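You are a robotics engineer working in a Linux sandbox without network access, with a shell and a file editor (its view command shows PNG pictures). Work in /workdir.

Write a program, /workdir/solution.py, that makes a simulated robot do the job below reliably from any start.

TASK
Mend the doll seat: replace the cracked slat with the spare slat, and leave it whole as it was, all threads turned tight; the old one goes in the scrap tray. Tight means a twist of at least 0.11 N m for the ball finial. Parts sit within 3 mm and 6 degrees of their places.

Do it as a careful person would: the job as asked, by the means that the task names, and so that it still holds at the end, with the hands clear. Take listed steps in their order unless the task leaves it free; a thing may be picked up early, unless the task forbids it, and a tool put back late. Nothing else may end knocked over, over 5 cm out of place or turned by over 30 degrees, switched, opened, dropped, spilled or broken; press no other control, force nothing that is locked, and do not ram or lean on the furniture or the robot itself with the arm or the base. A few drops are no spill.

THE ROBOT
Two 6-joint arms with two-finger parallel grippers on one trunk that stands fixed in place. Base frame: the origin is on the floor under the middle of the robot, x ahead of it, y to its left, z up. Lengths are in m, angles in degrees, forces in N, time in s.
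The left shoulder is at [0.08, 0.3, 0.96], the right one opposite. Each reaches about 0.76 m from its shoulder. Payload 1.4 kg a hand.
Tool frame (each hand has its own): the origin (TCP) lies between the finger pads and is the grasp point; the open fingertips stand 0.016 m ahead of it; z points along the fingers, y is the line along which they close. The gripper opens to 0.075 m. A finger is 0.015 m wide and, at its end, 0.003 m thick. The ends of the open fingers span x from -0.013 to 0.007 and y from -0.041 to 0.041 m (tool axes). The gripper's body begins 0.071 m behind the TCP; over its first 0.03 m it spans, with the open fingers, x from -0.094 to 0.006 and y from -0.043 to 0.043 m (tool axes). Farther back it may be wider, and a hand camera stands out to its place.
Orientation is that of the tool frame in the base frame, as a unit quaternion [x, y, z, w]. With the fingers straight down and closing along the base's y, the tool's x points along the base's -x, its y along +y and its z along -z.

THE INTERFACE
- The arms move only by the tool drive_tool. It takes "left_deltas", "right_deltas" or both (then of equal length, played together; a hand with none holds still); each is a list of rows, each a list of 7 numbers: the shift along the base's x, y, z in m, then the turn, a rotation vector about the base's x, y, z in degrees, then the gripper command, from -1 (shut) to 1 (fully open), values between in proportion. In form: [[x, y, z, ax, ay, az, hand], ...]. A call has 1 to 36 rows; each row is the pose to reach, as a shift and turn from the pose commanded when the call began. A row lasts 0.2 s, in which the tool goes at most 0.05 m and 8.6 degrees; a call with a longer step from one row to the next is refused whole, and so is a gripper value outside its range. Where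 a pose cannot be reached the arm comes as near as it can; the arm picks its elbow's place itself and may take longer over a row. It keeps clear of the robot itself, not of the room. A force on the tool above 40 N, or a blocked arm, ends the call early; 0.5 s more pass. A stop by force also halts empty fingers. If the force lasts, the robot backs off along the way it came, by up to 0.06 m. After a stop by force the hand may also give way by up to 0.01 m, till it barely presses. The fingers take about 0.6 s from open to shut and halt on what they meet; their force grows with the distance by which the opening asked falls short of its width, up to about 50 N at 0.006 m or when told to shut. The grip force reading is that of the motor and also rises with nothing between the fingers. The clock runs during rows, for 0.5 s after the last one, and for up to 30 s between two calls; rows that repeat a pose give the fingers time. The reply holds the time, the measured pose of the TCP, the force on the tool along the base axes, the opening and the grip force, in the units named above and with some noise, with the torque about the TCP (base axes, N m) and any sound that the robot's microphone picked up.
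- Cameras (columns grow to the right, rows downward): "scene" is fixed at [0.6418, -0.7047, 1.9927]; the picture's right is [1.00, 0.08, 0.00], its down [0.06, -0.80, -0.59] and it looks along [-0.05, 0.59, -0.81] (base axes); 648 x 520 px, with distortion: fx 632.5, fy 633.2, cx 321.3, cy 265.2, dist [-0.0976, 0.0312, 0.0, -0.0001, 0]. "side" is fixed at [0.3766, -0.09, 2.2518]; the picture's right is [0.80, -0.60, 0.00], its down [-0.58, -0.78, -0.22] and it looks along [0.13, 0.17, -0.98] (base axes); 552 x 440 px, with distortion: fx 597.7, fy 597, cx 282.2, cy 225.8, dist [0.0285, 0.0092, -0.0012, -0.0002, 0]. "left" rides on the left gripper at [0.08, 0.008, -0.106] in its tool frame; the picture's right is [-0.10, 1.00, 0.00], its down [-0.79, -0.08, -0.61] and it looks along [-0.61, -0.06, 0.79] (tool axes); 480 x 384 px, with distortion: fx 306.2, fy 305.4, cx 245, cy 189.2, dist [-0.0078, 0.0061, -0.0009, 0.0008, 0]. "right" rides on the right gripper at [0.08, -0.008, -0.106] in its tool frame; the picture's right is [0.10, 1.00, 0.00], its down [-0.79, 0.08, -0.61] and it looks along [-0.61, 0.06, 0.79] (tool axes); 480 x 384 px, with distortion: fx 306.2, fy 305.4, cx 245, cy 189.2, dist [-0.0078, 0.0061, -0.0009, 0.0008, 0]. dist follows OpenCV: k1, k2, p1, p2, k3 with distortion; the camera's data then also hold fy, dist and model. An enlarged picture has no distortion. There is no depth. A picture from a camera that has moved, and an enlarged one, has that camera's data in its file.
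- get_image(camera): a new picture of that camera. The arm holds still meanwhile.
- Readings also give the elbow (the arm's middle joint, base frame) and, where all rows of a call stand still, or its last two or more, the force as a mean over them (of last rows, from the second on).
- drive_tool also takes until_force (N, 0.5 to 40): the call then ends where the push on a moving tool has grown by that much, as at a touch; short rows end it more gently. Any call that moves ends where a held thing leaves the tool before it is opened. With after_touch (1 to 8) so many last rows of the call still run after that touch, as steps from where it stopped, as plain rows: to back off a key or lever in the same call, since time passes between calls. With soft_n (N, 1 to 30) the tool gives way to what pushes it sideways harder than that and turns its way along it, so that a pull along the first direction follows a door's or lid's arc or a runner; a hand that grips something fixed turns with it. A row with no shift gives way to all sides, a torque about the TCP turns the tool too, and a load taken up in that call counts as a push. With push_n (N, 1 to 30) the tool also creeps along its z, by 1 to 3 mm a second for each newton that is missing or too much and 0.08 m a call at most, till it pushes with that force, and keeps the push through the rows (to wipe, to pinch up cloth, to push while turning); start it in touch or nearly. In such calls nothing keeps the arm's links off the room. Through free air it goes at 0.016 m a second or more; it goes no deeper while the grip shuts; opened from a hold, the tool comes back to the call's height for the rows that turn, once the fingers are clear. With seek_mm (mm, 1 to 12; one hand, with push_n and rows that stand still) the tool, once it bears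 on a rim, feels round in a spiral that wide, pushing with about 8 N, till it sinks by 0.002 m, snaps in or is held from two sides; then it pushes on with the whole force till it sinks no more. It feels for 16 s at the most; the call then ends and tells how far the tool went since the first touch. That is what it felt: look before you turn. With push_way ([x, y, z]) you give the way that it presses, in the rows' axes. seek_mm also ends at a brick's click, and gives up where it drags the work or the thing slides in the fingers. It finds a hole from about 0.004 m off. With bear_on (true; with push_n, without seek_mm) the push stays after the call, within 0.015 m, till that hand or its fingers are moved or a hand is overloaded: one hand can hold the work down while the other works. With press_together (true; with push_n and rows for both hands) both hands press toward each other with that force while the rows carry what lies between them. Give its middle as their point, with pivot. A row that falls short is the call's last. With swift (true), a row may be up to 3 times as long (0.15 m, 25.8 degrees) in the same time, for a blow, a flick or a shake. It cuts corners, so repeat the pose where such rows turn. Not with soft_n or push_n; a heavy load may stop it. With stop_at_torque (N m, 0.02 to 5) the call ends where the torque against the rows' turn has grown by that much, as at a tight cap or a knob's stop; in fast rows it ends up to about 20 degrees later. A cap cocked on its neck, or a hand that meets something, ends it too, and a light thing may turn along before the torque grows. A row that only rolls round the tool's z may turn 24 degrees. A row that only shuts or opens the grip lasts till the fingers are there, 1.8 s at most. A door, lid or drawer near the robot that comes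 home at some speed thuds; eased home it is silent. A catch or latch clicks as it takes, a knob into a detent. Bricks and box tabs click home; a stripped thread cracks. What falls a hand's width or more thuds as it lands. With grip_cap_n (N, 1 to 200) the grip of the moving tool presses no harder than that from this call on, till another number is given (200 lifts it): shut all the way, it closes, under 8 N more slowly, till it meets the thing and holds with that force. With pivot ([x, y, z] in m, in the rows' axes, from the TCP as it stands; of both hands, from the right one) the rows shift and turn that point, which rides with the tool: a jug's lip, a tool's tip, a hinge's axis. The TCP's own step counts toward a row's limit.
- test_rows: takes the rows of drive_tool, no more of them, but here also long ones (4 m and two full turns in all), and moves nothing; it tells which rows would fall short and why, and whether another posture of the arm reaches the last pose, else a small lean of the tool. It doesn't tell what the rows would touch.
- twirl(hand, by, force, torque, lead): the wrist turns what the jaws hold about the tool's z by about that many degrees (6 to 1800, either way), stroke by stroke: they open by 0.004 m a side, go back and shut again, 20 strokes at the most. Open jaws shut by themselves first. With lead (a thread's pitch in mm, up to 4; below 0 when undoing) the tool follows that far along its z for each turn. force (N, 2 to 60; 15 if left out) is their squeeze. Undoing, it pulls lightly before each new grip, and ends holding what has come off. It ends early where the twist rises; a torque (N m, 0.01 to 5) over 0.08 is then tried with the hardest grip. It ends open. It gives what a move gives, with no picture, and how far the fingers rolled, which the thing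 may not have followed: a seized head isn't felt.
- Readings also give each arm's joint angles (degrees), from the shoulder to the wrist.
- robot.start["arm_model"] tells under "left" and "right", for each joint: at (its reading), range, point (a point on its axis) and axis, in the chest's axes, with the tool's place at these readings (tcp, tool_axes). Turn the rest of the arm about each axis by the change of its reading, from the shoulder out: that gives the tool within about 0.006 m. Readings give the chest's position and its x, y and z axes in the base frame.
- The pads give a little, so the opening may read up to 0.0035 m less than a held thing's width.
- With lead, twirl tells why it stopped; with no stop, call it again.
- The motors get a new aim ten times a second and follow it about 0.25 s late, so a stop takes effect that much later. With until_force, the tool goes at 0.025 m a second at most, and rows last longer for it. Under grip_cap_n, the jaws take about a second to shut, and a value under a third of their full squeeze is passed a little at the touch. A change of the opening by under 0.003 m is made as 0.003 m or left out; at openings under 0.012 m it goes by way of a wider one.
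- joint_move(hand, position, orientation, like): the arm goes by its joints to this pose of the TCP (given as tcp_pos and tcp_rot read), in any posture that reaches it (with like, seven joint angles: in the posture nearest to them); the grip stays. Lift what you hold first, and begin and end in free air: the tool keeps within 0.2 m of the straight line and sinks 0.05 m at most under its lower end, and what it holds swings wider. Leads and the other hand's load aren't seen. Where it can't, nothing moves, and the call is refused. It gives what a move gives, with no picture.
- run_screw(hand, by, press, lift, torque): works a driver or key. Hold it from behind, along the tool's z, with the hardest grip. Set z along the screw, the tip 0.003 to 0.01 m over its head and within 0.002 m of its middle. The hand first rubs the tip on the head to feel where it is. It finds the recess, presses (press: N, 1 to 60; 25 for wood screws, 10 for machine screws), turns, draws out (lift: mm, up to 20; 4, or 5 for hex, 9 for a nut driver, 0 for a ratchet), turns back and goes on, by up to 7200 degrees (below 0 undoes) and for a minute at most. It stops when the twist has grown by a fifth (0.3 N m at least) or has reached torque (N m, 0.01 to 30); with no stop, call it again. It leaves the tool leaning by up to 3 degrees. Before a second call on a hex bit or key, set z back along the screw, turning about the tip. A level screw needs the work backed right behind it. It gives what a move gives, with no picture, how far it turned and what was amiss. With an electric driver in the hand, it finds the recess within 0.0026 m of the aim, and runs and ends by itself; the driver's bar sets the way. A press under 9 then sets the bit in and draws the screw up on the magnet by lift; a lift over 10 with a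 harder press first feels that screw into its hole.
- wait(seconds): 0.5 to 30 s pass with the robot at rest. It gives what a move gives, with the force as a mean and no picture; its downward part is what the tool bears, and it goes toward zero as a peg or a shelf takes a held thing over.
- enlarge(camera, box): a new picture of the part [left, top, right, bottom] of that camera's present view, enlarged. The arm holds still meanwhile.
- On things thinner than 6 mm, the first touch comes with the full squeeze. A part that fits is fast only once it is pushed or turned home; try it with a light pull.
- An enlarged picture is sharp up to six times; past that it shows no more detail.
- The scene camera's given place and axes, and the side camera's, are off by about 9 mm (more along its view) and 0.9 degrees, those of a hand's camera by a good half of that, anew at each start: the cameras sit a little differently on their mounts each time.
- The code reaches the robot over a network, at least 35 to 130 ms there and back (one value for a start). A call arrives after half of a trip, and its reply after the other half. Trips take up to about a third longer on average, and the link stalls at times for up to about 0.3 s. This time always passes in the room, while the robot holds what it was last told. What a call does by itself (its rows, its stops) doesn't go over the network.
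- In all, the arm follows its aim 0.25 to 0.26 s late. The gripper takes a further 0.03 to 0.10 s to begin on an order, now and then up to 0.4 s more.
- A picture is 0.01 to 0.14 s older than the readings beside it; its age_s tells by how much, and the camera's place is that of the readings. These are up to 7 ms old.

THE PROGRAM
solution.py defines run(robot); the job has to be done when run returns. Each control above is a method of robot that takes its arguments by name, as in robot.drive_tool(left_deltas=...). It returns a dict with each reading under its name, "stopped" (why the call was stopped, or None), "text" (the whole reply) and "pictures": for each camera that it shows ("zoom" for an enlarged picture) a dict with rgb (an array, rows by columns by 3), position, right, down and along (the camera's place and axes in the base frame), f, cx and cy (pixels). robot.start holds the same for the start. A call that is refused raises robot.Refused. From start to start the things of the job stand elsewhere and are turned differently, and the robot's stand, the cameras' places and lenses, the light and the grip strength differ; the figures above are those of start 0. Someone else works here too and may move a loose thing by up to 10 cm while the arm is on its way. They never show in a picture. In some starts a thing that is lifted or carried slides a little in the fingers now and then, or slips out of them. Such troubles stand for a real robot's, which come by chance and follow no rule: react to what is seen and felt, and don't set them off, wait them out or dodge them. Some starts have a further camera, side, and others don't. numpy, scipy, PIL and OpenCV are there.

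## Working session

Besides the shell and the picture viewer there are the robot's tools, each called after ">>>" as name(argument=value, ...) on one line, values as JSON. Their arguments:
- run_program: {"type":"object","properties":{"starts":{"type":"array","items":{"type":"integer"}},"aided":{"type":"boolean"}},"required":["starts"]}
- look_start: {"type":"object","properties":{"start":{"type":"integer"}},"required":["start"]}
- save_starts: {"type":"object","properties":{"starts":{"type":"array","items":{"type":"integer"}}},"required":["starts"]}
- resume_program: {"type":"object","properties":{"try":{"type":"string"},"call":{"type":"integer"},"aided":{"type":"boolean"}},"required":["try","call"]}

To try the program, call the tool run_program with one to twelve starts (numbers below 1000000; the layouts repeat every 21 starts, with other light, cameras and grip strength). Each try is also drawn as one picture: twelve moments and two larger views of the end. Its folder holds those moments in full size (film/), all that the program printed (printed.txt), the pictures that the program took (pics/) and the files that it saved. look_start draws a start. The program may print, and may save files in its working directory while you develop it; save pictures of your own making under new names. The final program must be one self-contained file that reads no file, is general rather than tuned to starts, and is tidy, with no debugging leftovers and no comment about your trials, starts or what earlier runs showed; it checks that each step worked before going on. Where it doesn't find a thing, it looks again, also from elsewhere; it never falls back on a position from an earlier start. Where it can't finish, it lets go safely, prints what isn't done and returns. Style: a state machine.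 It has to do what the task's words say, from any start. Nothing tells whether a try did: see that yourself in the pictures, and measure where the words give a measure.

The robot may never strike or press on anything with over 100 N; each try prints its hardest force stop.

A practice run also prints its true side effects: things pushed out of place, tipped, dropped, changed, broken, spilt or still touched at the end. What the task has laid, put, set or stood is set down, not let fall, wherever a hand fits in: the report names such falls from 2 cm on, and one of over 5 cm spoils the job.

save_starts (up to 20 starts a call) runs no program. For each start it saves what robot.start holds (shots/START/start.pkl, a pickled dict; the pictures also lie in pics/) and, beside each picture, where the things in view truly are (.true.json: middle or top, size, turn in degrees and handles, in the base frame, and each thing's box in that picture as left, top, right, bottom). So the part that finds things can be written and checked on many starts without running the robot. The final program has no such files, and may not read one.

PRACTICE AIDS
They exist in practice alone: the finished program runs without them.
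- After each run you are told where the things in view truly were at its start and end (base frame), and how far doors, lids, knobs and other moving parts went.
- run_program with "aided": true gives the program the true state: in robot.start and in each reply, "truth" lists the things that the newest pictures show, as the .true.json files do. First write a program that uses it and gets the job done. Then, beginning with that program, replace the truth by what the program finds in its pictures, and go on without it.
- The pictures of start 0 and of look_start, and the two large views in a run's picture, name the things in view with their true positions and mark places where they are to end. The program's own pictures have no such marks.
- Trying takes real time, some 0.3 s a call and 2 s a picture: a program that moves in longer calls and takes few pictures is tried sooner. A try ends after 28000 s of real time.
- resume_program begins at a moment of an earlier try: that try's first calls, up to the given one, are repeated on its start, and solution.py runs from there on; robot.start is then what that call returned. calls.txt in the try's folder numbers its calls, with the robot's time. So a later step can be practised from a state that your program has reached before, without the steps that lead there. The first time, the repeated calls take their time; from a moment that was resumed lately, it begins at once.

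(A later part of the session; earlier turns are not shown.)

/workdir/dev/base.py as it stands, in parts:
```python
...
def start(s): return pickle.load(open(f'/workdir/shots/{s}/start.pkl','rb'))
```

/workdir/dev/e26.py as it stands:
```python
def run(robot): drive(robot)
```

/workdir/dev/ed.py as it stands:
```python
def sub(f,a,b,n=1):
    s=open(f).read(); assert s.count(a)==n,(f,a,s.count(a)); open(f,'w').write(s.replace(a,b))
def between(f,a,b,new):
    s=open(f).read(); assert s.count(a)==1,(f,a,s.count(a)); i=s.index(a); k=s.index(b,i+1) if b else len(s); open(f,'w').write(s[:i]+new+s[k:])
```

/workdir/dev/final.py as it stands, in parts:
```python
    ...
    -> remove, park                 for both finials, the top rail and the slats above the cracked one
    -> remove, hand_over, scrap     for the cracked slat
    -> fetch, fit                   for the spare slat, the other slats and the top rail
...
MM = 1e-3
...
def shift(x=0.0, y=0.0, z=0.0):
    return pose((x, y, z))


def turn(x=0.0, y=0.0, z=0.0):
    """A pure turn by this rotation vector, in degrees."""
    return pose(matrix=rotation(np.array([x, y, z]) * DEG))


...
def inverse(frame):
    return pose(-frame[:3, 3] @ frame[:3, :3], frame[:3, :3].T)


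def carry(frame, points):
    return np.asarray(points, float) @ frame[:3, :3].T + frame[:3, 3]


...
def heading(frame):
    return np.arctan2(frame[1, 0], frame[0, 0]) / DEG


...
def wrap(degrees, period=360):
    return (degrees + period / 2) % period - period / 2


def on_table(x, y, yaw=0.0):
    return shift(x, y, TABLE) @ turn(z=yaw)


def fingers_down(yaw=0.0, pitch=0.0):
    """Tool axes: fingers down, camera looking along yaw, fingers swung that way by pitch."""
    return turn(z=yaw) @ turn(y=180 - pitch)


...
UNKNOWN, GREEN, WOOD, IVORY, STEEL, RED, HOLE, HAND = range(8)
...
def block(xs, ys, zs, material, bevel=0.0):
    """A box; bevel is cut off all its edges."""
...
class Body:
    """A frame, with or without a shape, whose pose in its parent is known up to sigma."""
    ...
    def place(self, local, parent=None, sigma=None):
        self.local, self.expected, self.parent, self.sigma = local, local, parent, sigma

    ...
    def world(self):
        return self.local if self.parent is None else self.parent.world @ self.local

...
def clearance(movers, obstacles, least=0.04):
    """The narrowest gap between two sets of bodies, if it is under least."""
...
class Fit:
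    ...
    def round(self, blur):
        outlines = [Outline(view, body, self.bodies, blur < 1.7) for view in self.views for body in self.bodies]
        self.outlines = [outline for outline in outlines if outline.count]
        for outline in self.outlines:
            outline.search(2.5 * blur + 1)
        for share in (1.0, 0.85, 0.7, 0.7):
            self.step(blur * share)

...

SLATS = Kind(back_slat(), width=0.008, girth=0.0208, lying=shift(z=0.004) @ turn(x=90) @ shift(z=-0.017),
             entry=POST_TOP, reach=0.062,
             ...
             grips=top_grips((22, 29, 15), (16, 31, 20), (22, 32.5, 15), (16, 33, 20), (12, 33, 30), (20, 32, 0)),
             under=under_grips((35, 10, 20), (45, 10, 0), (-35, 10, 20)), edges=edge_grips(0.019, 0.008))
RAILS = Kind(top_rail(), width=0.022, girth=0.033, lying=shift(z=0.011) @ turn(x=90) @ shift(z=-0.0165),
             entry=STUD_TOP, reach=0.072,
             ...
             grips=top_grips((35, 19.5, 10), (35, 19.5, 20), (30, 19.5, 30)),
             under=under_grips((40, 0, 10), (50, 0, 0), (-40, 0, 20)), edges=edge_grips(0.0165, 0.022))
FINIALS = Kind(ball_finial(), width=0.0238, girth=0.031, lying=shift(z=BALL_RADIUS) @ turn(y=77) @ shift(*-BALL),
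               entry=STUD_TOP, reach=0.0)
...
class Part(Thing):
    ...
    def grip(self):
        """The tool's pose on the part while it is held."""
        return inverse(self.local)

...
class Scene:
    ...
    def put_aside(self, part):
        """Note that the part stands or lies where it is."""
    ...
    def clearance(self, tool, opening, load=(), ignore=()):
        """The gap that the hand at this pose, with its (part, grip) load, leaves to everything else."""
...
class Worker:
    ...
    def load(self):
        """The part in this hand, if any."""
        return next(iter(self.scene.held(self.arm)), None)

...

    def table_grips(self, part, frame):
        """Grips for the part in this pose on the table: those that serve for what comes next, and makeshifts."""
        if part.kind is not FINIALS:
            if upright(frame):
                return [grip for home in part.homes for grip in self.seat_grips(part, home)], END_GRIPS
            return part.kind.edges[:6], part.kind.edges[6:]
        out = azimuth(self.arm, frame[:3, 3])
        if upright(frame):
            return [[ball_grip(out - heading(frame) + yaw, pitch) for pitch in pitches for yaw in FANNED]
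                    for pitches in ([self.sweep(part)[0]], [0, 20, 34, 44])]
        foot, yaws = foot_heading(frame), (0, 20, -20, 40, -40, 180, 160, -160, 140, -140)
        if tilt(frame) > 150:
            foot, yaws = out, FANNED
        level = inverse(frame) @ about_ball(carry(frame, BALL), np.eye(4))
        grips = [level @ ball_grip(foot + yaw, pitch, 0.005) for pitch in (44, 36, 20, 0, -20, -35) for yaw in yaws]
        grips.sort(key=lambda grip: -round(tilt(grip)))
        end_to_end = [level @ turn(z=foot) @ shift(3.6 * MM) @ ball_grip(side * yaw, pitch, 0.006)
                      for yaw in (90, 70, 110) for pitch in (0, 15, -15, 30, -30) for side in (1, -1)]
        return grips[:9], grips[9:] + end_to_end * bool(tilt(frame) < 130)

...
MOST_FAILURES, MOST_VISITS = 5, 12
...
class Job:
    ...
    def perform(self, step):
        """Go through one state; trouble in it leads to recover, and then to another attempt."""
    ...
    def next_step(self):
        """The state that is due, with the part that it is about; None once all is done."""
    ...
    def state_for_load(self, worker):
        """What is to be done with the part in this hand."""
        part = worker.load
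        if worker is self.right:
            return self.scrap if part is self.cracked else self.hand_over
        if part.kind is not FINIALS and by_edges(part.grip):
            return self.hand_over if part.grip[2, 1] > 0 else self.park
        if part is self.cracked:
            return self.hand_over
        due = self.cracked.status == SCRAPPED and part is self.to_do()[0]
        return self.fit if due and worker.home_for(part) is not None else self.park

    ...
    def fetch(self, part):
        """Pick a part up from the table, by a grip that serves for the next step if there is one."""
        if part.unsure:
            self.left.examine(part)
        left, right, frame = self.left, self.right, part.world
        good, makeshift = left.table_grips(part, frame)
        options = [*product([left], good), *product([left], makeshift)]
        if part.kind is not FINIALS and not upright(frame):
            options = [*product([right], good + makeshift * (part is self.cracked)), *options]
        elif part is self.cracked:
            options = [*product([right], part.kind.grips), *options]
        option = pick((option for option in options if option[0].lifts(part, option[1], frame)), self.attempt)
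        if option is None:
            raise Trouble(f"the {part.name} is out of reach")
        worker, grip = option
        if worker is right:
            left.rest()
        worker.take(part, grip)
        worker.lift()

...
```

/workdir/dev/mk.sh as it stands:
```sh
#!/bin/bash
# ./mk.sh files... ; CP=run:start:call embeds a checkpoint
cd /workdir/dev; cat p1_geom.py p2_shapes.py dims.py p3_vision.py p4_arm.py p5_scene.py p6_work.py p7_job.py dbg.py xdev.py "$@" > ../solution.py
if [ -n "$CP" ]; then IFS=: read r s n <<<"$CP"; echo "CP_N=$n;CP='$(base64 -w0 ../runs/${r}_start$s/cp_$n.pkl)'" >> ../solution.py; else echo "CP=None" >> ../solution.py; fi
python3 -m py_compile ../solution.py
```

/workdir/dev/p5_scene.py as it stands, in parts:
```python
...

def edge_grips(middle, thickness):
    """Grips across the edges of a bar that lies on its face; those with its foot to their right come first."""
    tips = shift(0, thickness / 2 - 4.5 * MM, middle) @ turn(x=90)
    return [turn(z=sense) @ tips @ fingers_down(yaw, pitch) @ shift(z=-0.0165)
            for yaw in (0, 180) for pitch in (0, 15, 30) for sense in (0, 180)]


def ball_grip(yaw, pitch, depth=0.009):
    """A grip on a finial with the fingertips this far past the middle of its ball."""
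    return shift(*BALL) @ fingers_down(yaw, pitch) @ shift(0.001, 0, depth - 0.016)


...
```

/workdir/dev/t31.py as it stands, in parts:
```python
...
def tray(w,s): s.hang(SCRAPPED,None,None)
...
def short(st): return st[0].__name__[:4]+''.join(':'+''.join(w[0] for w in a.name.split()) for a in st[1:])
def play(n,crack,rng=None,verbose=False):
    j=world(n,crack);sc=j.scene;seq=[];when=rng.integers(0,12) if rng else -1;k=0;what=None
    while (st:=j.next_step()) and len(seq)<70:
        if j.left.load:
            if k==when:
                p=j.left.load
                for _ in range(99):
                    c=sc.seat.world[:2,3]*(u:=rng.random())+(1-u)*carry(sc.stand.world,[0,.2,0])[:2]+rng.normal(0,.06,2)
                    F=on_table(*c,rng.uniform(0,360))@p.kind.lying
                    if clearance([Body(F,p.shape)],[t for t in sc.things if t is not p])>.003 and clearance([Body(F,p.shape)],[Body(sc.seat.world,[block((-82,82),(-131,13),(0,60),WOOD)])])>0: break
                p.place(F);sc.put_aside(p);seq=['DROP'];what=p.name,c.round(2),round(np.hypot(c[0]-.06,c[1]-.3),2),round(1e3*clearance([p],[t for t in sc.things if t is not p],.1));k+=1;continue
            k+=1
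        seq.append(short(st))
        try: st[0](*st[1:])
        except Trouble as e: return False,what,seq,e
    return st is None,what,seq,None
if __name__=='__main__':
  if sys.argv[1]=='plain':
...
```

```bash
cd /workdir/dev; sed -n 330,510p p5_scene.py; cat xdev.py; cat dbg.py
```

```text
    def recentre(self, arm, angles):
        """The hand and the seat can drift together unseen: draw both a little toward where the joints have the hand."""
        hand = arm.body.world
        arm.forget(0.15)
        x, y, *_, yaw = gap(hand, arm.forward(angles)[0])
        move = shift(*hand[:2, 3] + (x, y)) @ turn(z=yaw / DEG) @ shift(*-hand[:2, 3])
        arm.body.local, self.seat.local = move @ hand, move @ self.seat.local
        arm.believe(arm.body.world, angles)

    def apart(self, part, fit):
        """The held part's pose on the seat by these pictures, allowing that the seat may have been lifted along."""
        seat, hand = self.seat, part.parent
        before = [(body, body.local, body.sigma) for body in (*self.group(seat), hand, part)]
        seat.place(seat.local, sigma=spread(6, 6, 6, 4, 4, 3))
        hand.sigma = None
        Fit(fit.views, self.group(seat) + [part], 10.0)
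        result = self.on_seat(part)
        for body, local, sigma in before:
            body.local, body.sigma = local, sigma
        return result

    # ---- searching

    def views(self, shots):
        """These pictures, each hung on a tool of its own that carries what the hand holds."""
        views = [shot.view(shot.tool()) for shot in shots]
        for shot, view in zip(shots, views):
            view.screens += [Body(part.local, part.shape, view.camera.parent) for part in self.held(shot.arm)]
        return views

    def resting(self):
        return [thing for thing in self.things if thing.status != HELD]

    def may_rest(self, part, frame):
        """Whether the part in this pose would be borne by the table or a thing on it, and take up no other's room."""
        others = [other for other in self.resting() if other is not part] + [Body(self.seat.world, UNDER_SEAT)]
        height = min(carry(frame, solid.points)[:, 2].min() for solid in part.shape) - TABLE
        apart = clearance([Body(frame, part.shape)], others)
        over_table = carry(inverse(self.stand.world), frame[:3, 3])[0] > TABLE_END
        return over_table and height > -6 * MM and apart > -4 * MM and min(height, apart) < 0.015

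    def settle(self, root, views, options, sigma, least, share):
        """Try a thing at these (pose, view) options; gives the best fit, if enough of the thing's edges show in it."""
        group, usual, small = self.group(root), root.sigma, root in self.parts
        shown = group + self.resting()
        bodies = shown + [view.camera.parent for view in views]
        before = [body.local for body in bodies]

        def trial(frame, view):
            root.place(frame, sigma=sigma)
            fit = Fit([view], shown, 8.0 if small else 16.0)
            if not small:
                return fit
            return Fit([other for other in views if other is view or other.shows(root.world[:3, 3])], shown, 9.0)

        def rate(found, expected):
            return found - 0.7 * expected if found >= least and self.may_rest(root, root.world) else -np.inf

        trials = [partial(trial, *option) for option in options]
        fit, found, expected = self.best_fit(trials, bodies, group, rate=rate if small else None)
        note("find", root.name, found, expected, len(fit.views), (root.world[:3, 3] * 1e3).round(), round(tilt(root.world)), round(heading(root.world)))  # dev
        root.known = found >= max(least, share * expected) and (not small or self.may_rest(root, root.world))
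        if not root.known:
            for body, local in zip(bodies, before):
                body.local = local
        root.place(root.local, sigma=usual)
        return fit if root.known else None

    def likely(self, root, views, rests, count):
        """The (pose, view) options that suit the colours best, for a thing that rests like one of these frames."""
        options, others, last = [], self.resting(), root.local
        for root.local in rests:
            options += [(*guess, view) for view in views
                        for guess in guesses(view, root, self.group(root), others, root.may_be_at, 3)]
        root.local = last
        taken = Body(self.seat.world, UNDER_SEAT if self.seat.known else ())
        options = [option for option in options if clearance([Body(option[1], root.shape)], [taken]) > -6 * MM]
        return [option[1:] for option in sorted(options, key=lambda option: -option[0])[:count]]

    def find(self, thing, shots):
        """Search these pictures for the seat, the stand or the tray; tells whether it is there."""
        views = self.views(shots)
        options = self.likely(thing, views, [on_table(0, 0)], 8)
        fit = self.settle(thing, views, options, spread(25, 25, 0.1, 0.1, 0.1, 12), 50, 0.6)
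        if fit:
            shot = shots[views.index(fit.views[0])]
            shot.arm.believe(fit.views[0].camera.parent.world, shot.angles)
        return thing.known

    def find_part(self, part, shots):
        """Search these pictures for a part that is back in the seat, or stands or lies somewhere."""
        views, former = self.views(shots), part.world
        if self.find_in_seat(part, views):
            return True
        if part.kind is FINIALS:
            options = self.ball_options(part, views)
        else:
            floors = [on_table(0, 0) @ shift(z=height) for height in (0, STAND_TOP, RIDGE_TOP, PLATE_TOP)]
            options = self.likely(part, views, floors[:2], 4)
            options += self.likely(part, views, [floor @ part.kind.lying for floor in floors[:1] + floors[2:]], 8)
        if options and self.settle(part, views, options, spread(8, 8, 8, 8, 8, 8), 20, 0.65):
            if part.world[:3, 0] @ former[:3, 0] < 0:   # both ends look alike: keep them as they were
                part.place(part.world @ turn(z=180))
            self.put_aside(part)
            part.unsure = part.kind is FINIALS
        return part.known

    def find_in_seat(self, part, views):
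        home = self.seat.world @ part.home
        taken = any(other.status == SEATED and other.home is part.home for other in self.parts)
        if taken or not part.may_be_at(home[:3, 3]):
            return False
        rises = [THREAD, THREAD / 3] if part.kind is FINIALS else [0, part.kind.entry - part.home[2, 3]]
        nearest = min(views, key=lambda view: np.linalg.norm(view.project(home[:3, 3]) - view.middle))
        options = [(raised(home, rise), nearest) for rise in rises]
        if self.settle(part, views, options, spread(1, 1, 4, 1, 2, 1), 20, 0.7):
            self.put_home(part, max(part.home[2, 3], self.on_seat(part)[2, 3]))
            if part.kind is FINIALS:
                part.undone, part.tight = min(part.local[2, 3] - part.home[2, 3], THREAD), False
        return part.known

    def ball_options(self, finial, views):
        """(pose, view) options for a finial that stands or lies where several pictures show something round."""
        def on_plate(points):
            return np.linalg.norm(points - carry(self.seat.world, SEAT_MIDDLE + [0, 0, PLATE_TOP]), axis=-1) < 0.1

        def on_table_top(points):
            return finial.may_be_at(points) & (carry(inverse(self.stand.world), points)[..., 0] > TABLE_END)

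        floors = (STAND_TOP / 2, on_table_top), (PLATE_TOP, on_plate)
        balls = [(*guess, view) for view in views for floor, allowed in floors
                 for guess in ball_guesses(view, self.resting(), BALL_RADIUS, TABLE + floor + BALL_RADIUS, allowed, 3)
                 if guess[0] > 0]

        def backing(option):
            agreed = {view: score for score, ball, view in balls[::-1] if np.linalg.norm(ball - option[1]) < 0.015}
            return option[0] + sum(sorted(agreed.values())[-3:])

        distinct = []
        for _, ball, view in sorted(balls, key=backing, reverse=True):
            if all(np.linalg.norm(ball - other) > 0.025 for other, _ in distinct):
                distinct.append((ball, view))
        rests = [np.eye(4), turn(y=180)]
        rests += [turn(z=yaw) @ turn(y=lean) for lean, step in ((77, 45), (130, 90)) for yaw in range(0, 360, step)]
        return [(about_ball(ball, rest), view) for ball, view in distinct[:3] for rest in rests]

    def adjust(self, shots, blur):
        """Make the arms' errors and the places of the large things agree with all these pictures."""
        roots, sightings = [thing for thing in (self.seat, self.stand, self.tray) if thing.known], []
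        for shot in shots:
            tool, before = shot.tool(), [(thing, thing.local) for thing in self.things]
            fit = Fit([shot.view(tool)], self.things, blur)
            for root in roots:
                found, expected = fit.support(*self.group(root))
                if found >= max(40, 0.65 * expected):
                    sightings.append((shot, root, inverse(root.world) @ tool.world))
            for thing, local in before:
                thing.local = local
        arms, frames = list(dict.fromkeys(shot.arm for shot in shots)), [root.local for root in roots]

        def misfit(values):
            errors, moves = values[:9 * len(arms)].reshape(-1, 9), values[9 * len(arms):].reshape(-1, 3)
            for arm, error in zip(arms, errors):
                error = arm.likely_errors @ error
                arm.error, arm.offset = error[:6], error[6:]
            for root, frame, (x, y, yaw) in zip(roots, frames, moves):
                root.local = frame @ shift(0.03 * x, 0.03 * y) @ turn(z=6 * yaw)
            return np.concatenate([values] + [gap(shot.arm.forward(shot.angles)[0], root.world @ tool)
                                              / spread(3, 3, 3, 0.6, 0.6, 0.6) for shot, root, tool in sightings])

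        unknowns = np.zeros(9 * len(arms) + 3 * len(roots))
        result = least_squares(misfit, unknowns, loss="soft_l1", f_scale=2, max_nfev=12)
        misfit(result.x)
        covariance = np.linalg.inv(result.jac.T @ result.jac)
        for at, arm in zip(range(0, 99, 9), arms):
            arm.doubt = arm.likely_errors @ covariance[at:at + 9, at:at + 9] @ arm.likely_errors.T
            arm.usual = arm.error, arm.offset
        note("adjust", len(sightings), round(result.cost, 1))  # dev
import pickle,io,base64,time,traceback
np.set_printoptions(precision=2,suppress=True,linewidth=200)
def mmdeg(e): return np.r_[e[:3]*1e3,e[3:]/DEG].round(2)
NOW=[0];SHOT=[0];DRAW=[True];PROF={}
def log(*a):
    with open('log.txt','a') as f: print(*a,file=f)
def note(*a): log(f'{NOW[0]:.0f}',*a)
def show(fit,scene,arm):
    SHOT[0]+=1;n=arm.link.robot.n
    if DRAW[0]:
        ims=[cv2.resize(draw(fit,v,1),(480,384)) for v in fit.views];cv2.imwrite(f'f{n:04d}.jpg',np.hstack(ims))
    names=[('seat',scene.seat),('stand',scene.stand),('tray',scene.tray)]+[(p.name.replace(' ','')[:6],p) for p in scene.parts]
    S=[(k,*fit.support(b)) for k,b in names]
    log(f'      look#{n}',(arm.error/DEG).round(1),'seat',(scene.seat.world[:2,3]*1e3).round(),round(heading(scene.seat.world)),' '.join(f'{k}:{a}/{b}' for k,a,b in S if b))
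def rep(tag,a): log(tag,NOW[0],a.side,(a.tool[:3,3]*1e3).round(1),'F',a.reading('force'),'M',a.reading('moment'),'op',a.opening,a.reading('grasp_force'))
def keep(name,arm,box=None):
    p=arm.link.picture(arm.side,box)
    pickle.dump(dict(pic=dict(p),tool=arm.tool,mount=arm.mount,opening=arm.opening,neutral=arm.neutral,read={k:v for k,v in arm.link.readings.items() if k not in('pictures','text')}),open(name+'.pkl','wb'))
    cv2.imwrite(name+'.png',p['rgb'][...,::-1])
def szoom(link,name,P,half=54,cam='scene'):
    p=link.robot.get_image(camera=cam)['pictures'][cam]
    L=carry(inverse(camera_pose(p)),P);u,v=L[:2]/L[2]*p['f']+[p['cx'],p['cy']];h,w=p['rgb'].shape[:2];hv=half*h/w
    u=np.clip(u,half,w-half);v=np.clip(v,hv,h-hv);z=link.picture(cam,[u-half,v-hv,u+half,v+hv]);cv2.imwrite(name+'.png',z['rgb'][...,::-1])
def _names(): return {id(v):k for k,v in globals().items() if isinstance(v,type) and v.__module__==Body.__module__ or k in('FRAME','STAND','TRAY','SLATS','RAILS','FINIALS')}
class Wrap:
    def __init__(s,r,n=0): s.r=r;s.n=n;s.start=r.start;s.Refused=r.Refused;s.truth=[];s.seen=[]
    def __getattr__(s,k):
        def f(**a):
            s.n+=1;t=time.time();drop=k=='drive_tool' and inject(a);r=getattr(s.r,k)(**a)
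            if drop: r=dict(r,stopped='the held thing left the tool (injected)')
            e=PROF.setdefault(k,[0,0]);e[0]+=1;e[1]=round(e[1]+time.time()-t,1)
            NOW[0]=r.get('time_s',NOW[0])
            if k=='get_image': s.truth=r.get('truth',[]);s.seen+=[t for t in s.truth if 'centre' in t]
            for key in r:
                if key not in KEYS and r[key] is not None and not key.startswith(('left_','right_')) and not any(w in key for w in('joints allow','taken','every row','times;')): log('   REPLY',s.n,key,str(r[key])[:200])
            return r
        return f
KEYS={'time_s','pictures','text','truth','chest position','chest axes'}
def checkpoint(job,tag=''):
    N=_names();rb=job.link.robot
    class P(pickle.Pickler):
        def persistent_id(s,o): return 'robot' if o is rb else N.get(id(o))
    job.link.readings={k:v for k,v in job.link.readings.items() if k!='pictures'}
    with open(f'cp_{rb.n}.pkl','wb') as f: P(f).dump(job)
    log(f'## cp {rb.n} {tag} t={job.link.readings["time_s"]}')
def restore(robot):
    rb=Wrap(robot,CP_N)
    class U(pickle.Unpickler):
        def persistent_load(s,k): return rb if k=='robot' else globals()[k]
    j=U(io.BytesIO(base64.b64decode(CP))).load();return patch(j)
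def patch(j):
    s=j.scene
    for a in s.arms: a.__dict__.setdefault('usual',(a.error,a.offset))
    for t in (s.seat,s.stand,s.tray,*s.parts):
        if not hasattr(t,'stray'): t.last_seen,t.stray=t.world[:2,3],(0.2 if j.seat_place is not None else np.inf)
    for p in s.parts:
        p.__dict__.setdefault('unsure',False);p.shape=p.kind.shape
    return j
def dumpviews(arm,shots):
    checkpoint(JOB[0],'views');pickle.dump(([(s.arm.side,s.angles,s.opening,dict(s.picture)) for s in shots],arm.link.robot.truth),open(f'views_{arm.link.robot.n}.pkl','wb'))
def tr(link,*names):
    near=np.array(link.readings['left_tcp_pos'])
    r=[(t['name'][:7],*(np.array(t['centre'])*1e3).round().astype(int).tolist(),t['yaw'],t['tilt']) for t in link.robot.truth if any(n in t['name'] for n in names) and 'centre' in t and 'stand' not in t['name'] and ('slat' not in names or np.linalg.norm(t['centre']-near)<.06 or 'frame' in t['name'])]
    if r: log('      truth',*r)


JOB=[None];STEP=['',0];DROPS=[];UNTIL=None
def inject(a):
    j=JOB[0]
    if not j or not DROPS: return False
    for w in (j.left,j.right):
        rows=a.get(w.arm.side+'_deltas')
        if rows and w.load and len(rows)>=4 and np.linalg.norm(rows[-1][:3])>.01 and rows[0][6]<-.99:
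            STEP[1]+=1
            for d in DROPS:
                if d[0] in STEP[0] and d[1]==STEP[1]:
                    DROPS.remove(d);k=min(max(1,int(len(rows)*d[2])),28);op=2*(w.arm.opening+.012)/.075-1
                    a[w.arm.side+'_deltas']=rows[:k]+[rows[k-1][:6]+[op]]*4+[rows[k-1][:6]+[-1.0]]*3
                    log('DROP',d,w.load.name,(w.arm.tool[:3,3]*1e3).round(),(np.array(rows[k-1][:3])*1e3).round());return True
    return False
def dumpshots(job,shots):
    rb=job.link.robot;T={}
    for t in rb.seen: T[(t['name'],*np.round(np.array(t['centre'])*200))]=t
    checkpoint(job,'shots')
    pickle.dump(([(s.arm.side,s.angles,s.opening,dict(s.picture)) for s in shots],list(T.values())),open(f'shots_{rb.n}.pkl','wb'))
    if job.seat_place is not None: log('      truth',*[(t['name'][:7],*(np.array(t['centre'])*1e3).round().astype(int).tolist(),t['yaw'],t['tilt']) for t in T.values() if t['centre'][2]<.8 and t['tilt']>5])
def stop_here(job,step):
    tag=step[0].__name__+' '+' '.join(getattr(a,'name','') for a in step[1:])
    if UNTIL and UNTIL in tag: return True
    JOB[0]=job;STEP[:]=tag,0;job.link.robot.seen=[];checkpoint(job,tag)
def drive(robot,until=None,job=None):
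    global UNTIL
    UNTIL=until or UNTIL
    j=job or (restore(robot) if CP else Job(Wrap(robot)))
    try: j.run()
    except Exception as e:
        log('EXC',traceback.format_exc()[-1500:]);print('EXC',repr(e)[:200])
        return None
    checkpoint(j,'end');log(PROF);return j
def draw(fit,view,scale=2,maps=False):
    im=view.rgb
    if maps: im=np.dstack([view.maps[RED]+view.maps[WOOD],view.maps[GREEN]+view.maps[WOOD]*.6,view.maps[IVORY]*.6])*255
    im=cv2.resize(im.clip(0,255).astype(np.uint8)[...,::-1],None,fx=scale,fy=scale,interpolation=cv2.INTER_CUBIC)
    for o in (fit.outlines if fit else []):
        if o.view is not view: continue
        P=(view.project(carry(o.body.world,o.points))+.5)*scale-.5;m,s=o.pull(1.0)
        for p,k,b in zip(P,s,o.border):
            cv2.circle(im,tuple((p*8).round().astype(int)),8,((0,255,0) if b else (255,255,0)) if k>.5 else (0,0,255),-1,cv2.LINE_AA,3)
    if view.screens:
        g=np.stack(np.meshgrid(np.arange(0,view.size[0],3),np.arange(0,view.size[1],3)),-1)
        m=(view.cast([],g.reshape(-1,2))[1]==HAND).reshape(g.shape[:2]).astype(np.uint8)
        for c in cv2.findContours(m,cv2.RETR_LIST,cv2.CHAIN_APPROX_NONE)[0]: cv2.polylines(im,[(c*3*scale).astype(np.int32)],True,(255,0,255),1)
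    return im
```

```bash
cd /workdir/dev; nproc; ./mk.sh e26.py; cp ../solution.py /tmp/sol_t31.py; cp final.py ../solution.py; (timeout 500 python3 t31.py 0 12 > /tmp/o1.txt 2>&1 &) ; (timeout 500 python3 t31.py 12 24 > /tmp/o2.txt 2>&1 &); sleep 200; cat /tmp/o1.txt /tmp/o2.txt
```

```text
2
0 False ('top rail', array([0.47, 0.41]), np.float64(0.42), 24) fetc:tr hand:tr the hands find no way to pass the top rail
1 False ('lowest slat', array([0.43, 0.21]), np.float64(0.38), 17) fetc:ls the lowest slat is out of reach
2 True ('left finial', array([0.44, 0.32]), np.float64(0.38), 40) fetc:lf park:lf fetc:lf park:lf fetc:lf fit:lf 
3 False ('top rail', array([0.51, 0.25]), np.float64(0.46), 10) fetc:tr park:tr fetc:tr hand:tr the hands find no way to pass the top rail
4 False ('middle slat', array([0.36, 0.23]), np.float64(0.31), 17) fetc:ms hand:ms the hands find no way to pass the middle slat
5 False ('middle slat', array([0.38, 0.23]), np.float64(0.33), 12) fetc:ms the middle slat is out of reach
6 False ('lowest slat', array([0.46, 0.41]), np.float64(0.42), 4) fetc:ls park:ls fetc:ls hand:ls the hands find no way to pass the lowest slat
7 True ('left finial', array([0.46, 0.26]), np.float64(0.4), 33) fetc:lf park:lf fetc:lf park:lf fetc:lf fit:lf 
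8 False ('middle slat', array([0.43, 0.29]), np.float64(0.37), 14) fetc:ms hand:ms the hands find no way to pass the middle slat
9 False ('lowest slat', array([0.45, 0.19]), np.float64(0.4), 12) fetc:ls hand:ls the hands find no way to pass the lowest slat
10 False ('top slat', array([0.39, 0.2 ]), np.float64(0.35), 13) fetc:ts the top slat is out of reach
11 True ('left finial', array([0.51, 0.31]), np.float64(0.45), 32) remo:tr park:tr remo:ts park:ts remo:ms park:ms 
12 False ('middle slat', array([0.56, 0.21]), np.float64(0.51), 20) fetc:ms the middle slat is out of reach
13 False ('top rail', array([0.57, 0.17]), np.float64(0.53), 42) fetc:tr the top rail is out of reach
14 True ('left finial', array([0.48, 0.32]), np.float64(0.42), 21) remo:tr park:tr remo:ts park:ts remo:ms park:ms 
15 True ('right finial', array([0.49, 0.44]), np.float64(0.45), 85) fetc:rf park:rf fetc:rf fit:rf insp 
16 False ('spare slat', array([0.48, 0.39]), np.float64(0.42), 9) fetc:ss the spare slat is out of reach
17 False ('middle slat', array([0.6 , 0.36]), np.float64(0.55), 41) fetc:ms the middle slat is out of reach
18 False ('top rail', array([0.32, 0.47]), np.float64(0.3), 20) fetc:tr park:tr fetc:tr hand:tr the hands find no way to pass the top rail
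19 False ('spare slat', array([0.41, 0.63]), np.float64(0.49), 22) fetc:ss park:ss there is no room for the spare slat
20 True ('left finial', array([0.57, 0.35]), np.float64(0.51), 54) fetc:lf park:lf fetc:lf fit:lf fetc:rf fit:rf 
21 False ('top slat', array([0.39, 0.53]), np.float64(0.4), 19) remo:ms park:ms remo:ls hand:ls scra:ls fetc:ss the hands find no way to pass the top slat
22 False ('top slat', array([0.54, 0.18]), np.float64(0.49), 15) fetc:ts the top slat is out of reach
23 True ('right finial', array([0.55, 0.33]), np.float64(0.49), 64) remo:lf park:lf remo:tr park:tr remo:ts park:ts 
```

```bash
cd /workdir/dev; grep -n "def \|^class " p4_arm.py p1_geom.py p2_shapes.py; sed -n '/def room(self, tool/,/def anchor/p' p4_arm.py | head -90; sed -n '/^def fingers_down/,/^def /p' p1_geom.py; sed -n '/^def hand_bodies/,/^$/p' p*.py
```

```text
p4_arm.py:14:class Trouble(Exception):
p4_arm.py:18:class Chain:
p4_arm.py:21:    def __init__(self, start, side):
p4_arm.py:31:    def forward(self, angles):
p4_arm.py:42:    def solve(self, goal, seed=None):
p4_arm.py:60:    def room(self, angles):
p4_arm.py:67:class Link:
p4_arm.py:70:    def __init__(self, robot):
p4_arm.py:73:    def call(self, name, **arguments):
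p4_arm.py:82:    def picture(self, camera, box=None):
p4_arm.py:88:class Arm:
p4_arm.py:91:    def __init__(self, link, side):
p4_arm.py:109:    def reading(self, name):
p4_arm.py:113:    def opening(self):
p4_arm.py:116:    def motors(self):
p4_arm.py:125:    def joints(self):
p4_arm.py:128:    def forward(self, angles):
p4_arm.py:134:    def tool(self):
p4_arm.py:137:    def jacobian(self, point):
p4_arm.py:143:    def believe(self, tool, angles):
p4_arm.py:156:    def forget(self, share):
p4_arm.py:161:    def sees(self, tool, point):
p4_arm.py:166:    def uncertainty(self):
p4_arm.py:170:    def angles_for(self, tool, seed=None):
p4_arm.py:174:    def room(self, tool):
p4_arm.py:178:    def ease(self, tool, bend=35):
p4_arm.py:183:    def send(self, aims, **options):
p4_arm.py:205:    def anchor(self):
p4_arm.py:216:    def follow(self, path, rest=1, **options):
p4_arm.py:241:    def bear(self, path, force, ease):
p4_arm.py:253:    def plan(self, goals, speed, angles=None, turn_speed=38.0):
p4_arm.py:272:    def go(self, path, **options):
p4_arm.py:277:    def move(self, *goals, speed=0.1, **options):
p4_arm.py:280:    def nudge(self, change):
p4_arm.py:296:    def sink(self, depth, push=np.zeros(6)):
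p4_arm.py:305:    def touch_down(self, reach=0.045):
p4_arm.py:321:    def relax(self):
p4_arm.py:325:    def permits(self, tools):
p4_arm.py:335:    def set_opening(self, width, **options):
p4_arm.py:339:    def close(self, force):
p4_arm.py:344:    def shoot(self, box=None):
p4_arm.py:347:    def calibrate(self, shots):
p4_arm.py:364:class Shot(namedtuple("Shot", "arm angles opening picture")):
p4_arm.py:367:    def tool(self):
p4_arm.py:370:    def view(self, tool):
p4_arm.py:376:def hand_pieces(tool, opening):
p4_arm.py:381:def hand_bodies(frame, opening):
p4_arm.py:387:def camera_pose(picture):
p4_arm.py:392:def find_tip(brightness, near, reach=36):
p1_geom.py:37:def rotation(vector):
p1_geom.py:46:def rotation_vector(matrix):
p1_geom.py:50:def pose(position=(0, 0, 0), matrix=None):
p1_geom.py:58:def shift(x=0.0, y=0.0, z=0.0):
p1_geom.py:62:def turn(x=0.0, y=0.0, z=0.0):
p1_geom.py:67:def raised(frame, height):
p1_geom.py:71:def inverse(frame):
p1_geom.py:75:def carry(frame, points):
p1_geom.py:79:def gap(frame, goal):
p1_geom.py:84:def moved(frame, step):
p1_geom.py:88:def heading(frame):
p1_geom.py:92:def tilt(frame):
p1_geom.py:96:def wrap(degrees, period=360):
p1_geom.py:100:def on_table(x, y, yaw=0.0):
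p1_geom.py:104:def fingers_down(yaw=0.0, pitch=0.0):
p1_geom.py:109:def spread(x, y, z, about_x, about_y, about_z):
p2_shapes.py:8:class Solid:
p2_shapes.py:11:    def __init__(self, points, material):
p2_shapes.py:31:    def distance(self, points):
p2_shapes.py:35:    def hit(self, origin, rays):
p2_shapes.py:53:def block(xs, ys, zs, material, bevel=0.0):
p2_shapes.py:63:def plate(outline, half_thickness, material):
p2_shapes.py:68:def turned(profile, material, x=0.0, y=0.0, sides=24):
    def room(self, tool):
        """Degrees left to the nearest joint limit with the tool at this pose."""
        return self.chain.room(self.angles_for(tool))

    def ease(self, tool, bend=35):
        """The same, if the elbow is to keep this much of a bend: an arm that is stretched out has no reach to spare."""
        angles = self.angles_for(tool)
        return min(self.chain.room(angles), 0 if angles is None else angles[2] / DEG - bend)

    def send(self, aims, **options):
        """Play a list of motor aims, split into rows and calls that the robot accepts."""
        aims = [np.clip(aim, self.chain.limits[:, 0] + 0.2 * DEG, self.chain.limits[:, 1] - 0.2 * DEG) for aim in aims]
        rows, last = [], self.aim
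        for aim in aims:
            step = gap(self.chain.forward(last)[0], self.chain.forward(aim)[0])
            count = int(max(np.linalg.norm(step[:3]) / 0.04, np.linalg.norm(step[3:]) / (7.8 * DEG))) + 1
            rows += [last + (aim - last) * (i + 1) / count for i in range(count)]
            last = aim
        while rows:
            batch, rows = rows[:36], rows[36:]
            begin = self.chain.forward(self.aim)[0]
            steps = [gap(begin, self.chain.forward(aim)[0]) for aim in batch]
            deltas = [[*map(float, step[:3]), *map(float, step[3:] / DEG), float(self.grip)] for step in steps]
            reply = self.link.call("drive_tool", **{f"{self.side}_deltas": deltas}, **options)
            self.aim = batch[-1]
            stopped = reply["stopped"] or next((reply[key] for key in reply if "out of reach" in key), None)
            if stopped:
                self.anchor()
                return stopped
        return None

    def anchor(self):
def fingers_down(yaw=0.0, pitch=0.0):
    """Tool axes: fingers down, camera looking along yaw, fingers swung that way by pitch."""
    return turn(z=yaw) @ turn(y=180 - pitch)


def spread(x, y, z, about_x, about_y, about_z):
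def hand_bodies(frame, opening):
    """A whole hand with its tool at this pose; the first body stands for the tool."""
    tool = Body(frame, WRIST)
    return [tool, *hand_pieces(tool, opening)]
```

```bash
cd /workdir/dev; sed -n 18,66p p4_arm.py; sed -n 253,346p p4_arm.py; python3 - <<'E'
import pickle
s=pickle.load(open('/workdir/shots/0/start.pkl','rb'))
m=s['arm_model']['left']
print([j['range'] for j in (m['joints'] if 'joints' in m else m) if isinstance(j,dict)] if not isinstance(m,dict) or 'joints' in m else m)
E
```

```text
class Chain:
    """An arm's kinematics, from the model that the robot gives."""

    def __init__(self, start, side):
        model, chest = start["arm_model"][side], np.array(start["chest position"])
        self.zero = np.radians(model["at"])[JOINTS]
        self.limits = np.radians(model["range"])[JOINTS]
        self.points = np.array(model["point"])[JOINTS] + chest
        axes = np.array(model["axis"])[JOINTS]
        self.axes = axes / np.linalg.norm(axes, axis=1, keepdims=True)
        self.tip = pose(np.array(model["tcp"]) + chest,
                        Rotation.from_matrix(np.array(model["tool_axes"]).T).as_matrix())

    def forward(self, angles):
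        """The tool's pose and its Jacobian."""
        frame, axes, points = np.eye(4), [], []
        for axis, point, angle in zip(self.axes, self.points, angles - self.zero):
            axes.append(frame[:3, :3] @ axis)
            points.append(carry(frame, point))
            spin = rotation(axis * angle)
            frame = frame @ pose(point - spin @ point, spin)
        frame = frame @ self.tip
        return frame, np.vstack([np.cross(axes, frame[:3, 3] - np.array(points)).T, np.transpose(axes)])

    def solve(self, goal, seed=None):
        """Joint angles for a tool pose, or None."""
        if seed is None:
            seed = self.zero.copy()
            out = goal[:3, 3] - self.points[0]
            swing = np.arctan2(out[1], out[0])
            seed[0] = swing * self.axes[0, 2]
            seed[5] = wrap(heading(goal) + 180 - swing / DEG) * DEG * np.sign(self.axes[5, 2])
        angles = seed.copy()
        for _ in range(30):
            frame, jacobian = self.forward(angles)
            miss = gap(frame, goal)
            if np.linalg.norm(miss) < 1e-6:
                return angles
            step = np.linalg.solve(jacobian.T @ jacobian + 1e-6 * np.eye(6), jacobian.T @ miss)
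            angles = angles + step * min(1, 0.4 / np.abs(step).max())
        return None

    def room(self, angles):
        """Degrees left to the nearest joint limit."""
        if angles is None:
            return -90.0
        return np.minimum(angles - self.limits[:, 0], self.limits[:, 1] - angles).min() / DEG


    def plan(self, goals, speed, angles=None, turn_speed=38.0):
        """Motor angles, one set for each row, along straight lines through these tool poses."""
        angles, path = self.joints() if angles is None else angles, []
        frame = self.forward(angles)[0]
        for goal in goals:
            step = gap(frame, goal)
            seconds = max(np.linalg.norm(step[:3]) / speed, np.linalg.norm(step[3:]) / DEG / turn_speed)
            count = max(1, int(np.ceil(seconds / 0.2)))
            parts = list(np.arange(1, count + 1) / count)
            if count > 2 and goal is goals[-1]:
                parts.insert(-1, 1 - 0.3 / count)
            for part in parts:
                angles = self.angles_for(moved(frame, step * part), angles)
                if self.chain.room(angles) < -1.0:
                    raise Trouble(f"the {self.side} arm cannot reach {moved(frame, step * part)[:3, 3].round(3)}")
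                path.append(angles)
            frame = goal
        return path

    def go(self, path, **options):
        stopped = self.follow(path, **options)
        if stopped:
            raise Trouble(f"the {self.side} arm was stopped: {stopped}")

    def move(self, *goals, speed=0.1, **options):
        self.go(self.plan(goals, speed), **options)

    def nudge(self, change):
        """Step the motors by a fraction of their friction's width, with pulses of one row."""
        goal, middle, half = self.motors() + change, self.lag.mean(0), (self.lag[0] - self.lag[1]) / 2
        for _ in range(6):
            before = self.motors()
            left = np.where(change != 0, goal - before, 0)
            active = np.abs(left) > 0.035 * DEG
            if not active.any():
                break
            which = (left[active] < 0).astype(int), np.nonzero(active)[0]
            pulse, strength = np.zeros(6), self.kick[which] + 1.6 * np.sqrt(np.abs(left[active]) / DEG)
            pulse[active] = (np.sign(left) * half)[active] * strength
            self.send([np.where(active, before, goal) + middle + pulse, goal + middle])
            share = (self.motors() - before)[active] / left[active]
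            self.kick[which] = np.clip(self.kick[which] + 0.2 * np.clip(0.8 - share, -1.5, 1), 0.5, 2.4)

    def sink(self, depth, push=np.zeros(6)):
        """Lower the tool by the shoulder alone, so that no other joint breaks loose but those that push it aside."""
        angles, half = self.motors(), (self.lag[0] - self.lag[1]) / 2
        change = -depth / self.chain.forward(angles)[1][2, 1]
        parts = np.array([0, 0] * bool(push.any()) + [0, 0.35, 0.7, 1, 1])
        aims = np.tile(angles + self.lag.mean(0) + push + half * np.clip(push / (0.2 * DEG), -1, 1), (len(parts), 1))
        aims[:, 1] = angles[1] + self.lag[int(change < 0), 1] + change * parts
        self.send(aims)

    def touch_down(self, reach=0.045):
        """Lower the hand, by this much at the most, till it or what it holds rests on something."""
        lever = abs(self.forward(self.joints())[1][2, 1])
        stride = lever * (self.lag[0, 1] / 2 + TOUCH * lever / STIFFNESS[1])
        heights, shortfall = [self.tool[2, 3]], 0.0
        while heights[0] - heights[-1] < reach:
            self.sink(stride + shortfall)
            heights.append(self.tool[2, 3])
            sunk = heights[-2] - heights[-1]
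            note("sink", round(sunk * 1e3, 1), "of", round(stride * 1e3, 1))  # dev
            if len(heights) == 2 and sunk < min(0.65 * stride, 4 * MM):
                shortfall = stride - max(sunk, 0.0)     # the shoulder's friction may be higher than was reckoned
            elif sunk < 0.3 * stride:
                return self.relax()
        raise Trouble(f"the {self.side} hand finds nothing to rest on")

    def relax(self):
        """Stop pressing on whatever the hand bears against."""
        self.send([self.motors() + self.lag.mean(0)] * 2)

    def permits(self, tools):
        """Whether the robot would let the hand go through these poses, with room for the joints' lag."""
        begin = self.chain.forward(self.aim)[0]
        solved = [self.angles_for(tool) for tool in tools]
        if min(map(self.chain.room, solved)) < 2:
            return False
        steps = [gap(begin, shift(-0.005, 0, -0.008) @ self.chain.forward(angles)[0]) for angles in solved]
        deltas = [[*map(float, step[:3]), *map(float, step[3:] / DEG), float(self.grip)] for step in steps]
        return "fall short" not in self.link.call("test_rows", **{f"{self.side}_deltas": deltas})["text"]

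    def set_opening(self, width, **options):
        self.grip = float(np.clip(2 * width / FULL_OPENING - 1, -1, 1))
        self.send([self.aim] * 2, **options)

    def close(self, force):
        self.grip = -1.0
        self.send([self.aim] * 3, grip_cap_n=float(force))
        return self.opening

    def shoot(self, box=None):
        return Shot(self, self.joints(), self.opening, self.link.picture(self.side, box))

{'at': [-0.04, 7.79, 0.01, 119.11, 52.18, 89.65, -0.82], 'range': [[-148.0, 173.0], [-88.0, 118.0], [0.0, 0.0], [2.0, 175.0], [-88.0, 88.0], [2.0, 178.0], [-118.0, 118.0]], 'point': [[0.06, 0.3, -0.0409], [0.08, 0.3, 0.0], [0.08, 0.3, 0.0], [0.1158, 0.3, 0.2616], [0.3477, 0.3002, 0.1624], [0.3884, 0.3002, 0.0891], [0.3495, 0.3, 0.0532]], 'axis': [[0.0, 0.0, -1.0], [-0.0007, 1.0, 0.0], [0.0, 0.0, 0.0], [-0.0007, 1.0, 0.0], [-0.0007, 1.0, 0.0], [0.9999, 0.0007, 0.0161], [-0.0161, 0.0061, 0.9999]], 'slides': [False, False, False, False, False, False, False], 'tcp': [0.3076, 0.2998, -0.0785], 'tool_axes': [[-0.9998, 0.0137, -0.0162], [0.0137, 0.9999, -0.0058], [0.0161, -0.0061, -0.9999]]}
```

```bash
cd /workdir/dev; cat ed.py; python3 - <<'E'
from ed import *
between('p5_scene.py','def edge_grips(','def ball_grip(','''def edge_grips(thickness, middle, aheads):
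    """Grips across the edges of a bar that lies on its face, by mm up from its foot and mm past its middle."""
    tips = shift(0, (thickness / 2 - 4.5) * MM, middle * MM) @ turn(x=90)
    return [turn(z=sense) @ tips @ turn(z=yaw) @ shift(ahead * MM) @ fingers_down(0, pitch) @ shift(z=-0.0165)
            for pitch in (0, 15, 30, -15, 42) for ahead in aheads for yaw in (0, 180) for sense in (0, 180)]


''')
E
sed -n 25,45p p5_scene.py
```

```text
def sub(f,a,b,n=1):
    s=open(f).read(); assert s.count(a)==n,(f,a,s.count(a)); open(f,'w').write(s.replace(a,b))
def between(f,a,b,new):
    s=open(f).read(); assert s.count(a)==1,(f,a,s.count(a)); i=s.index(a); k=s.index(b,i+1) if b else len(s); open(f,'w').write(s[:i]+new+s[k:])
    """The like from below, for the hand that takes a bar over from the other."""
    return [turn(x=180) @ grip for grip in top_grips(*[(-ahead, -up, pitch) for ahead, up, pitch in choices])]


def edge_grips(thickness, middle, aheads):
    """Grips across the edges of a bar that lies on its face, by mm up from its foot and mm past its middle."""
    tips = shift(0, (thickness / 2 - 4.5) * MM, middle * MM) @ turn(x=90)
    return [turn(z=sense) @ tips @ turn(z=yaw) @ shift(ahead * MM) @ fingers_down(0, pitch) @ shift(z=-0.0165)
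            for pitch in (0, 15, 30, -15, 42) for ahead in aheads for yaw in (0, 180) for sense in (0, 180)]


def ball_grip(yaw, pitch, depth=0.009):
    """A grip on a finial with the fingertips this far past the middle of its ball."""
    return shift(*BALL) @ fingers_down(yaw, pitch) @ shift(0.001, 0, depth - 0.016)


def about_ball(middle, rest):
    """The pose of a finial that is turned like this frame and has the middle of its ball at this point."""
    return pose(middle, rest[:3, :3]) @ shift(*-BALL)
```

```bash
cd /workdir/dev; python3 - <<'E'
from ed import *
sub('p5_scene.py','edges=edge_grips(0.019, 0.008))','edges=edge_grips(8, 18.3, (-32, 28)))')
sub('p5_scene.py','edges=edge_grips(0.0165, 0.022))','edges=edge_grips(22, 7, (-64, 58)))')
sub('p5_scene.py','girth=0.0208','girth=0.0195')
sub('p5_scene.py','girth=0.033','girth=0.014')
sub('p6_work.py','''            return part.kind.edges[:6], part.kind.edges[6:]
''','''            return [[grip for grip in part.kind.edges if self.offers(grip) == good] for good in (True, False)]
''')
sub('p6_work.py','''    def table_grips(self, part, frame):''','''    def offers(self, grip):
        """Whether the other hand can take over a bar that this one holds by its edges with this grip."""
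        foot_to_the_right, at_near_end = grip[2, 1] > 0, inverse(grip)[0, 3] < 0
        return foot_to_the_right and at_near_end == (self.arm.side == "left")

    def table_grips(self, part, frame):''')
sub('p7_job.py','return self.hand_over if part.grip[2, 1] > 0 else self.park','return self.hand_over if worker.offers(part.grip) else self.park')
sub('p7_job.py','''            options = [*product([right], good + makeshift * (part is self.cracked)), *options]
''','''            good, makeshift = right.table_grips(part, frame)
            options = [*product([right], good + makeshift * (part is self.cracked)), *options]
''')
E
cat > t72.py <<'E'
import sys,pickle,time
src=open('t31.py').read().split("def play")[0]
exec(src)
import io,contextlib
def drop(i):
    """a job with one bar lying where a slip might leave it"""
    rng=np.random.default_rng(i);j=world(i%21,0);sc=j.scene;when=rng.integers(0,8);k=0
    while (st:=j.next_step()):
        p=j.left.load
        if p and p.kind is not FINIALS:
            if k==when:
                a=p.world[:2,3]
                b={'park':carry(sc.stand.world,[.04,.22,0])[:2],'fit':sc.seat.world[:2,3],'hand_over':(sc.seat.world[:2,3]+sc.tray.world[:2,3])/2}[st[0].__name__]
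                for _ in range(199):
                    c=a*(u:=rng.random())+(1-u)*b+rng.normal(0,.04,2)
                    F=on_table(*c,heading(p.world)+rng.normal(0,40)+180*rng.integers(2))@p.kind.lying
                    if clearance([Body(F,p.shape)],[t for t in sc.things if t is not p])>.003 and clearance([Body(F,p.shape)],[Body(sc.seat.world,[block((-82,82),(-131,13),(0,60),WOOD)])])>0: break
                p.place(F);sc.put_aside(p);return j,p
            k+=1
        st[0](*st[1:])
def describe(j,p):
    sc=j.scene;c=p.world[:2,3];o=min((t for t in sc.things if t is not p),key=lambda t:clearance([p],[t],.1))
    return f"{p.name} r={np.hypot(c[0]-.06,c[1]-.3):.2f} seat{(carry(inverse(sc.seat.world),p.world[:3,3])[:2]*1e3).round()} {wrap(heading(p.world)-heading(sc.seat.world),180):.0f} near {o.name} {1e3*clearance([p],[o],.1):.0f}"
if __name__=='__main__':
    for i in (range(int(sys.argv[1]),int(sys.argv[2])) if ',' not in sys.argv[1] else eval(sys.argv[1])):
        j,p=drop(i);d=describe(j,p);seq=[];out=io.StringIO()
        with contextlib.redirect_stdout(out):
            while (st:=j.next_step()) and j.failures[st]<MOST_FAILURES and j.visits[st]<MOST_VISITS:
                if st[0].__name__!='recover': seq.append(short(st)+('R' if j.right.load else ''))
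                j.perform(st)
        print(i,st is None,d,'|',' '.join(seq[:6]),'|',set(out.getvalue().splitlines()) or '',flush=True)
E
./mk.sh e26.py; cp ../solution.py /tmp/sol_t31.py; cp final.py ../solution.py; (timeout 550 python3 t72.py 0 21 > /tmp/o1.txt 2>&1 &) ; timeout 550 python3 t72.py 21 42 > /tmp/o2.txt 2>&1; sleep 20; cat /tmp/o1.txt /tmp/o2.txt
```

```text
Traceback (most recent call last):
  File "/workdir/dev/t72.py", line 30, in <module>
    j.perform(st)
    ~~~~~~~~~^^^^
  File "<string>", line 2358, in perform
  File "<string>", line 2606, in recover
  File "<string>", line 943, in close
  File "<string>", line 799, in send
  File "<string>", line 677, in call
AttributeError: 'Fake' object has no attribute 'drive_tool'
21 False middle slat r=0.46 seat[56. 21.] -7 near top rail 11 | remo:ls hand:ls scra:lsR fetc:ss park:ss fetc:ss | {'fetch: the middle slat is out of reach'}
Traceback (most recent call last):
  File "/workdir/dev/t72.py", line 30, in <module>
    j.perform(st)
    ~~~~~~~~~^^^^
  File "<string>", line 2358, in perform
  File "<string>", line 2606, in recover
  File "<string>", line 943, in close
  File "<string>", line 799, in send
  File "<string>", line 677, in call
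AttributeError: 'Fake' object has no attribute 'drive_tool'
```

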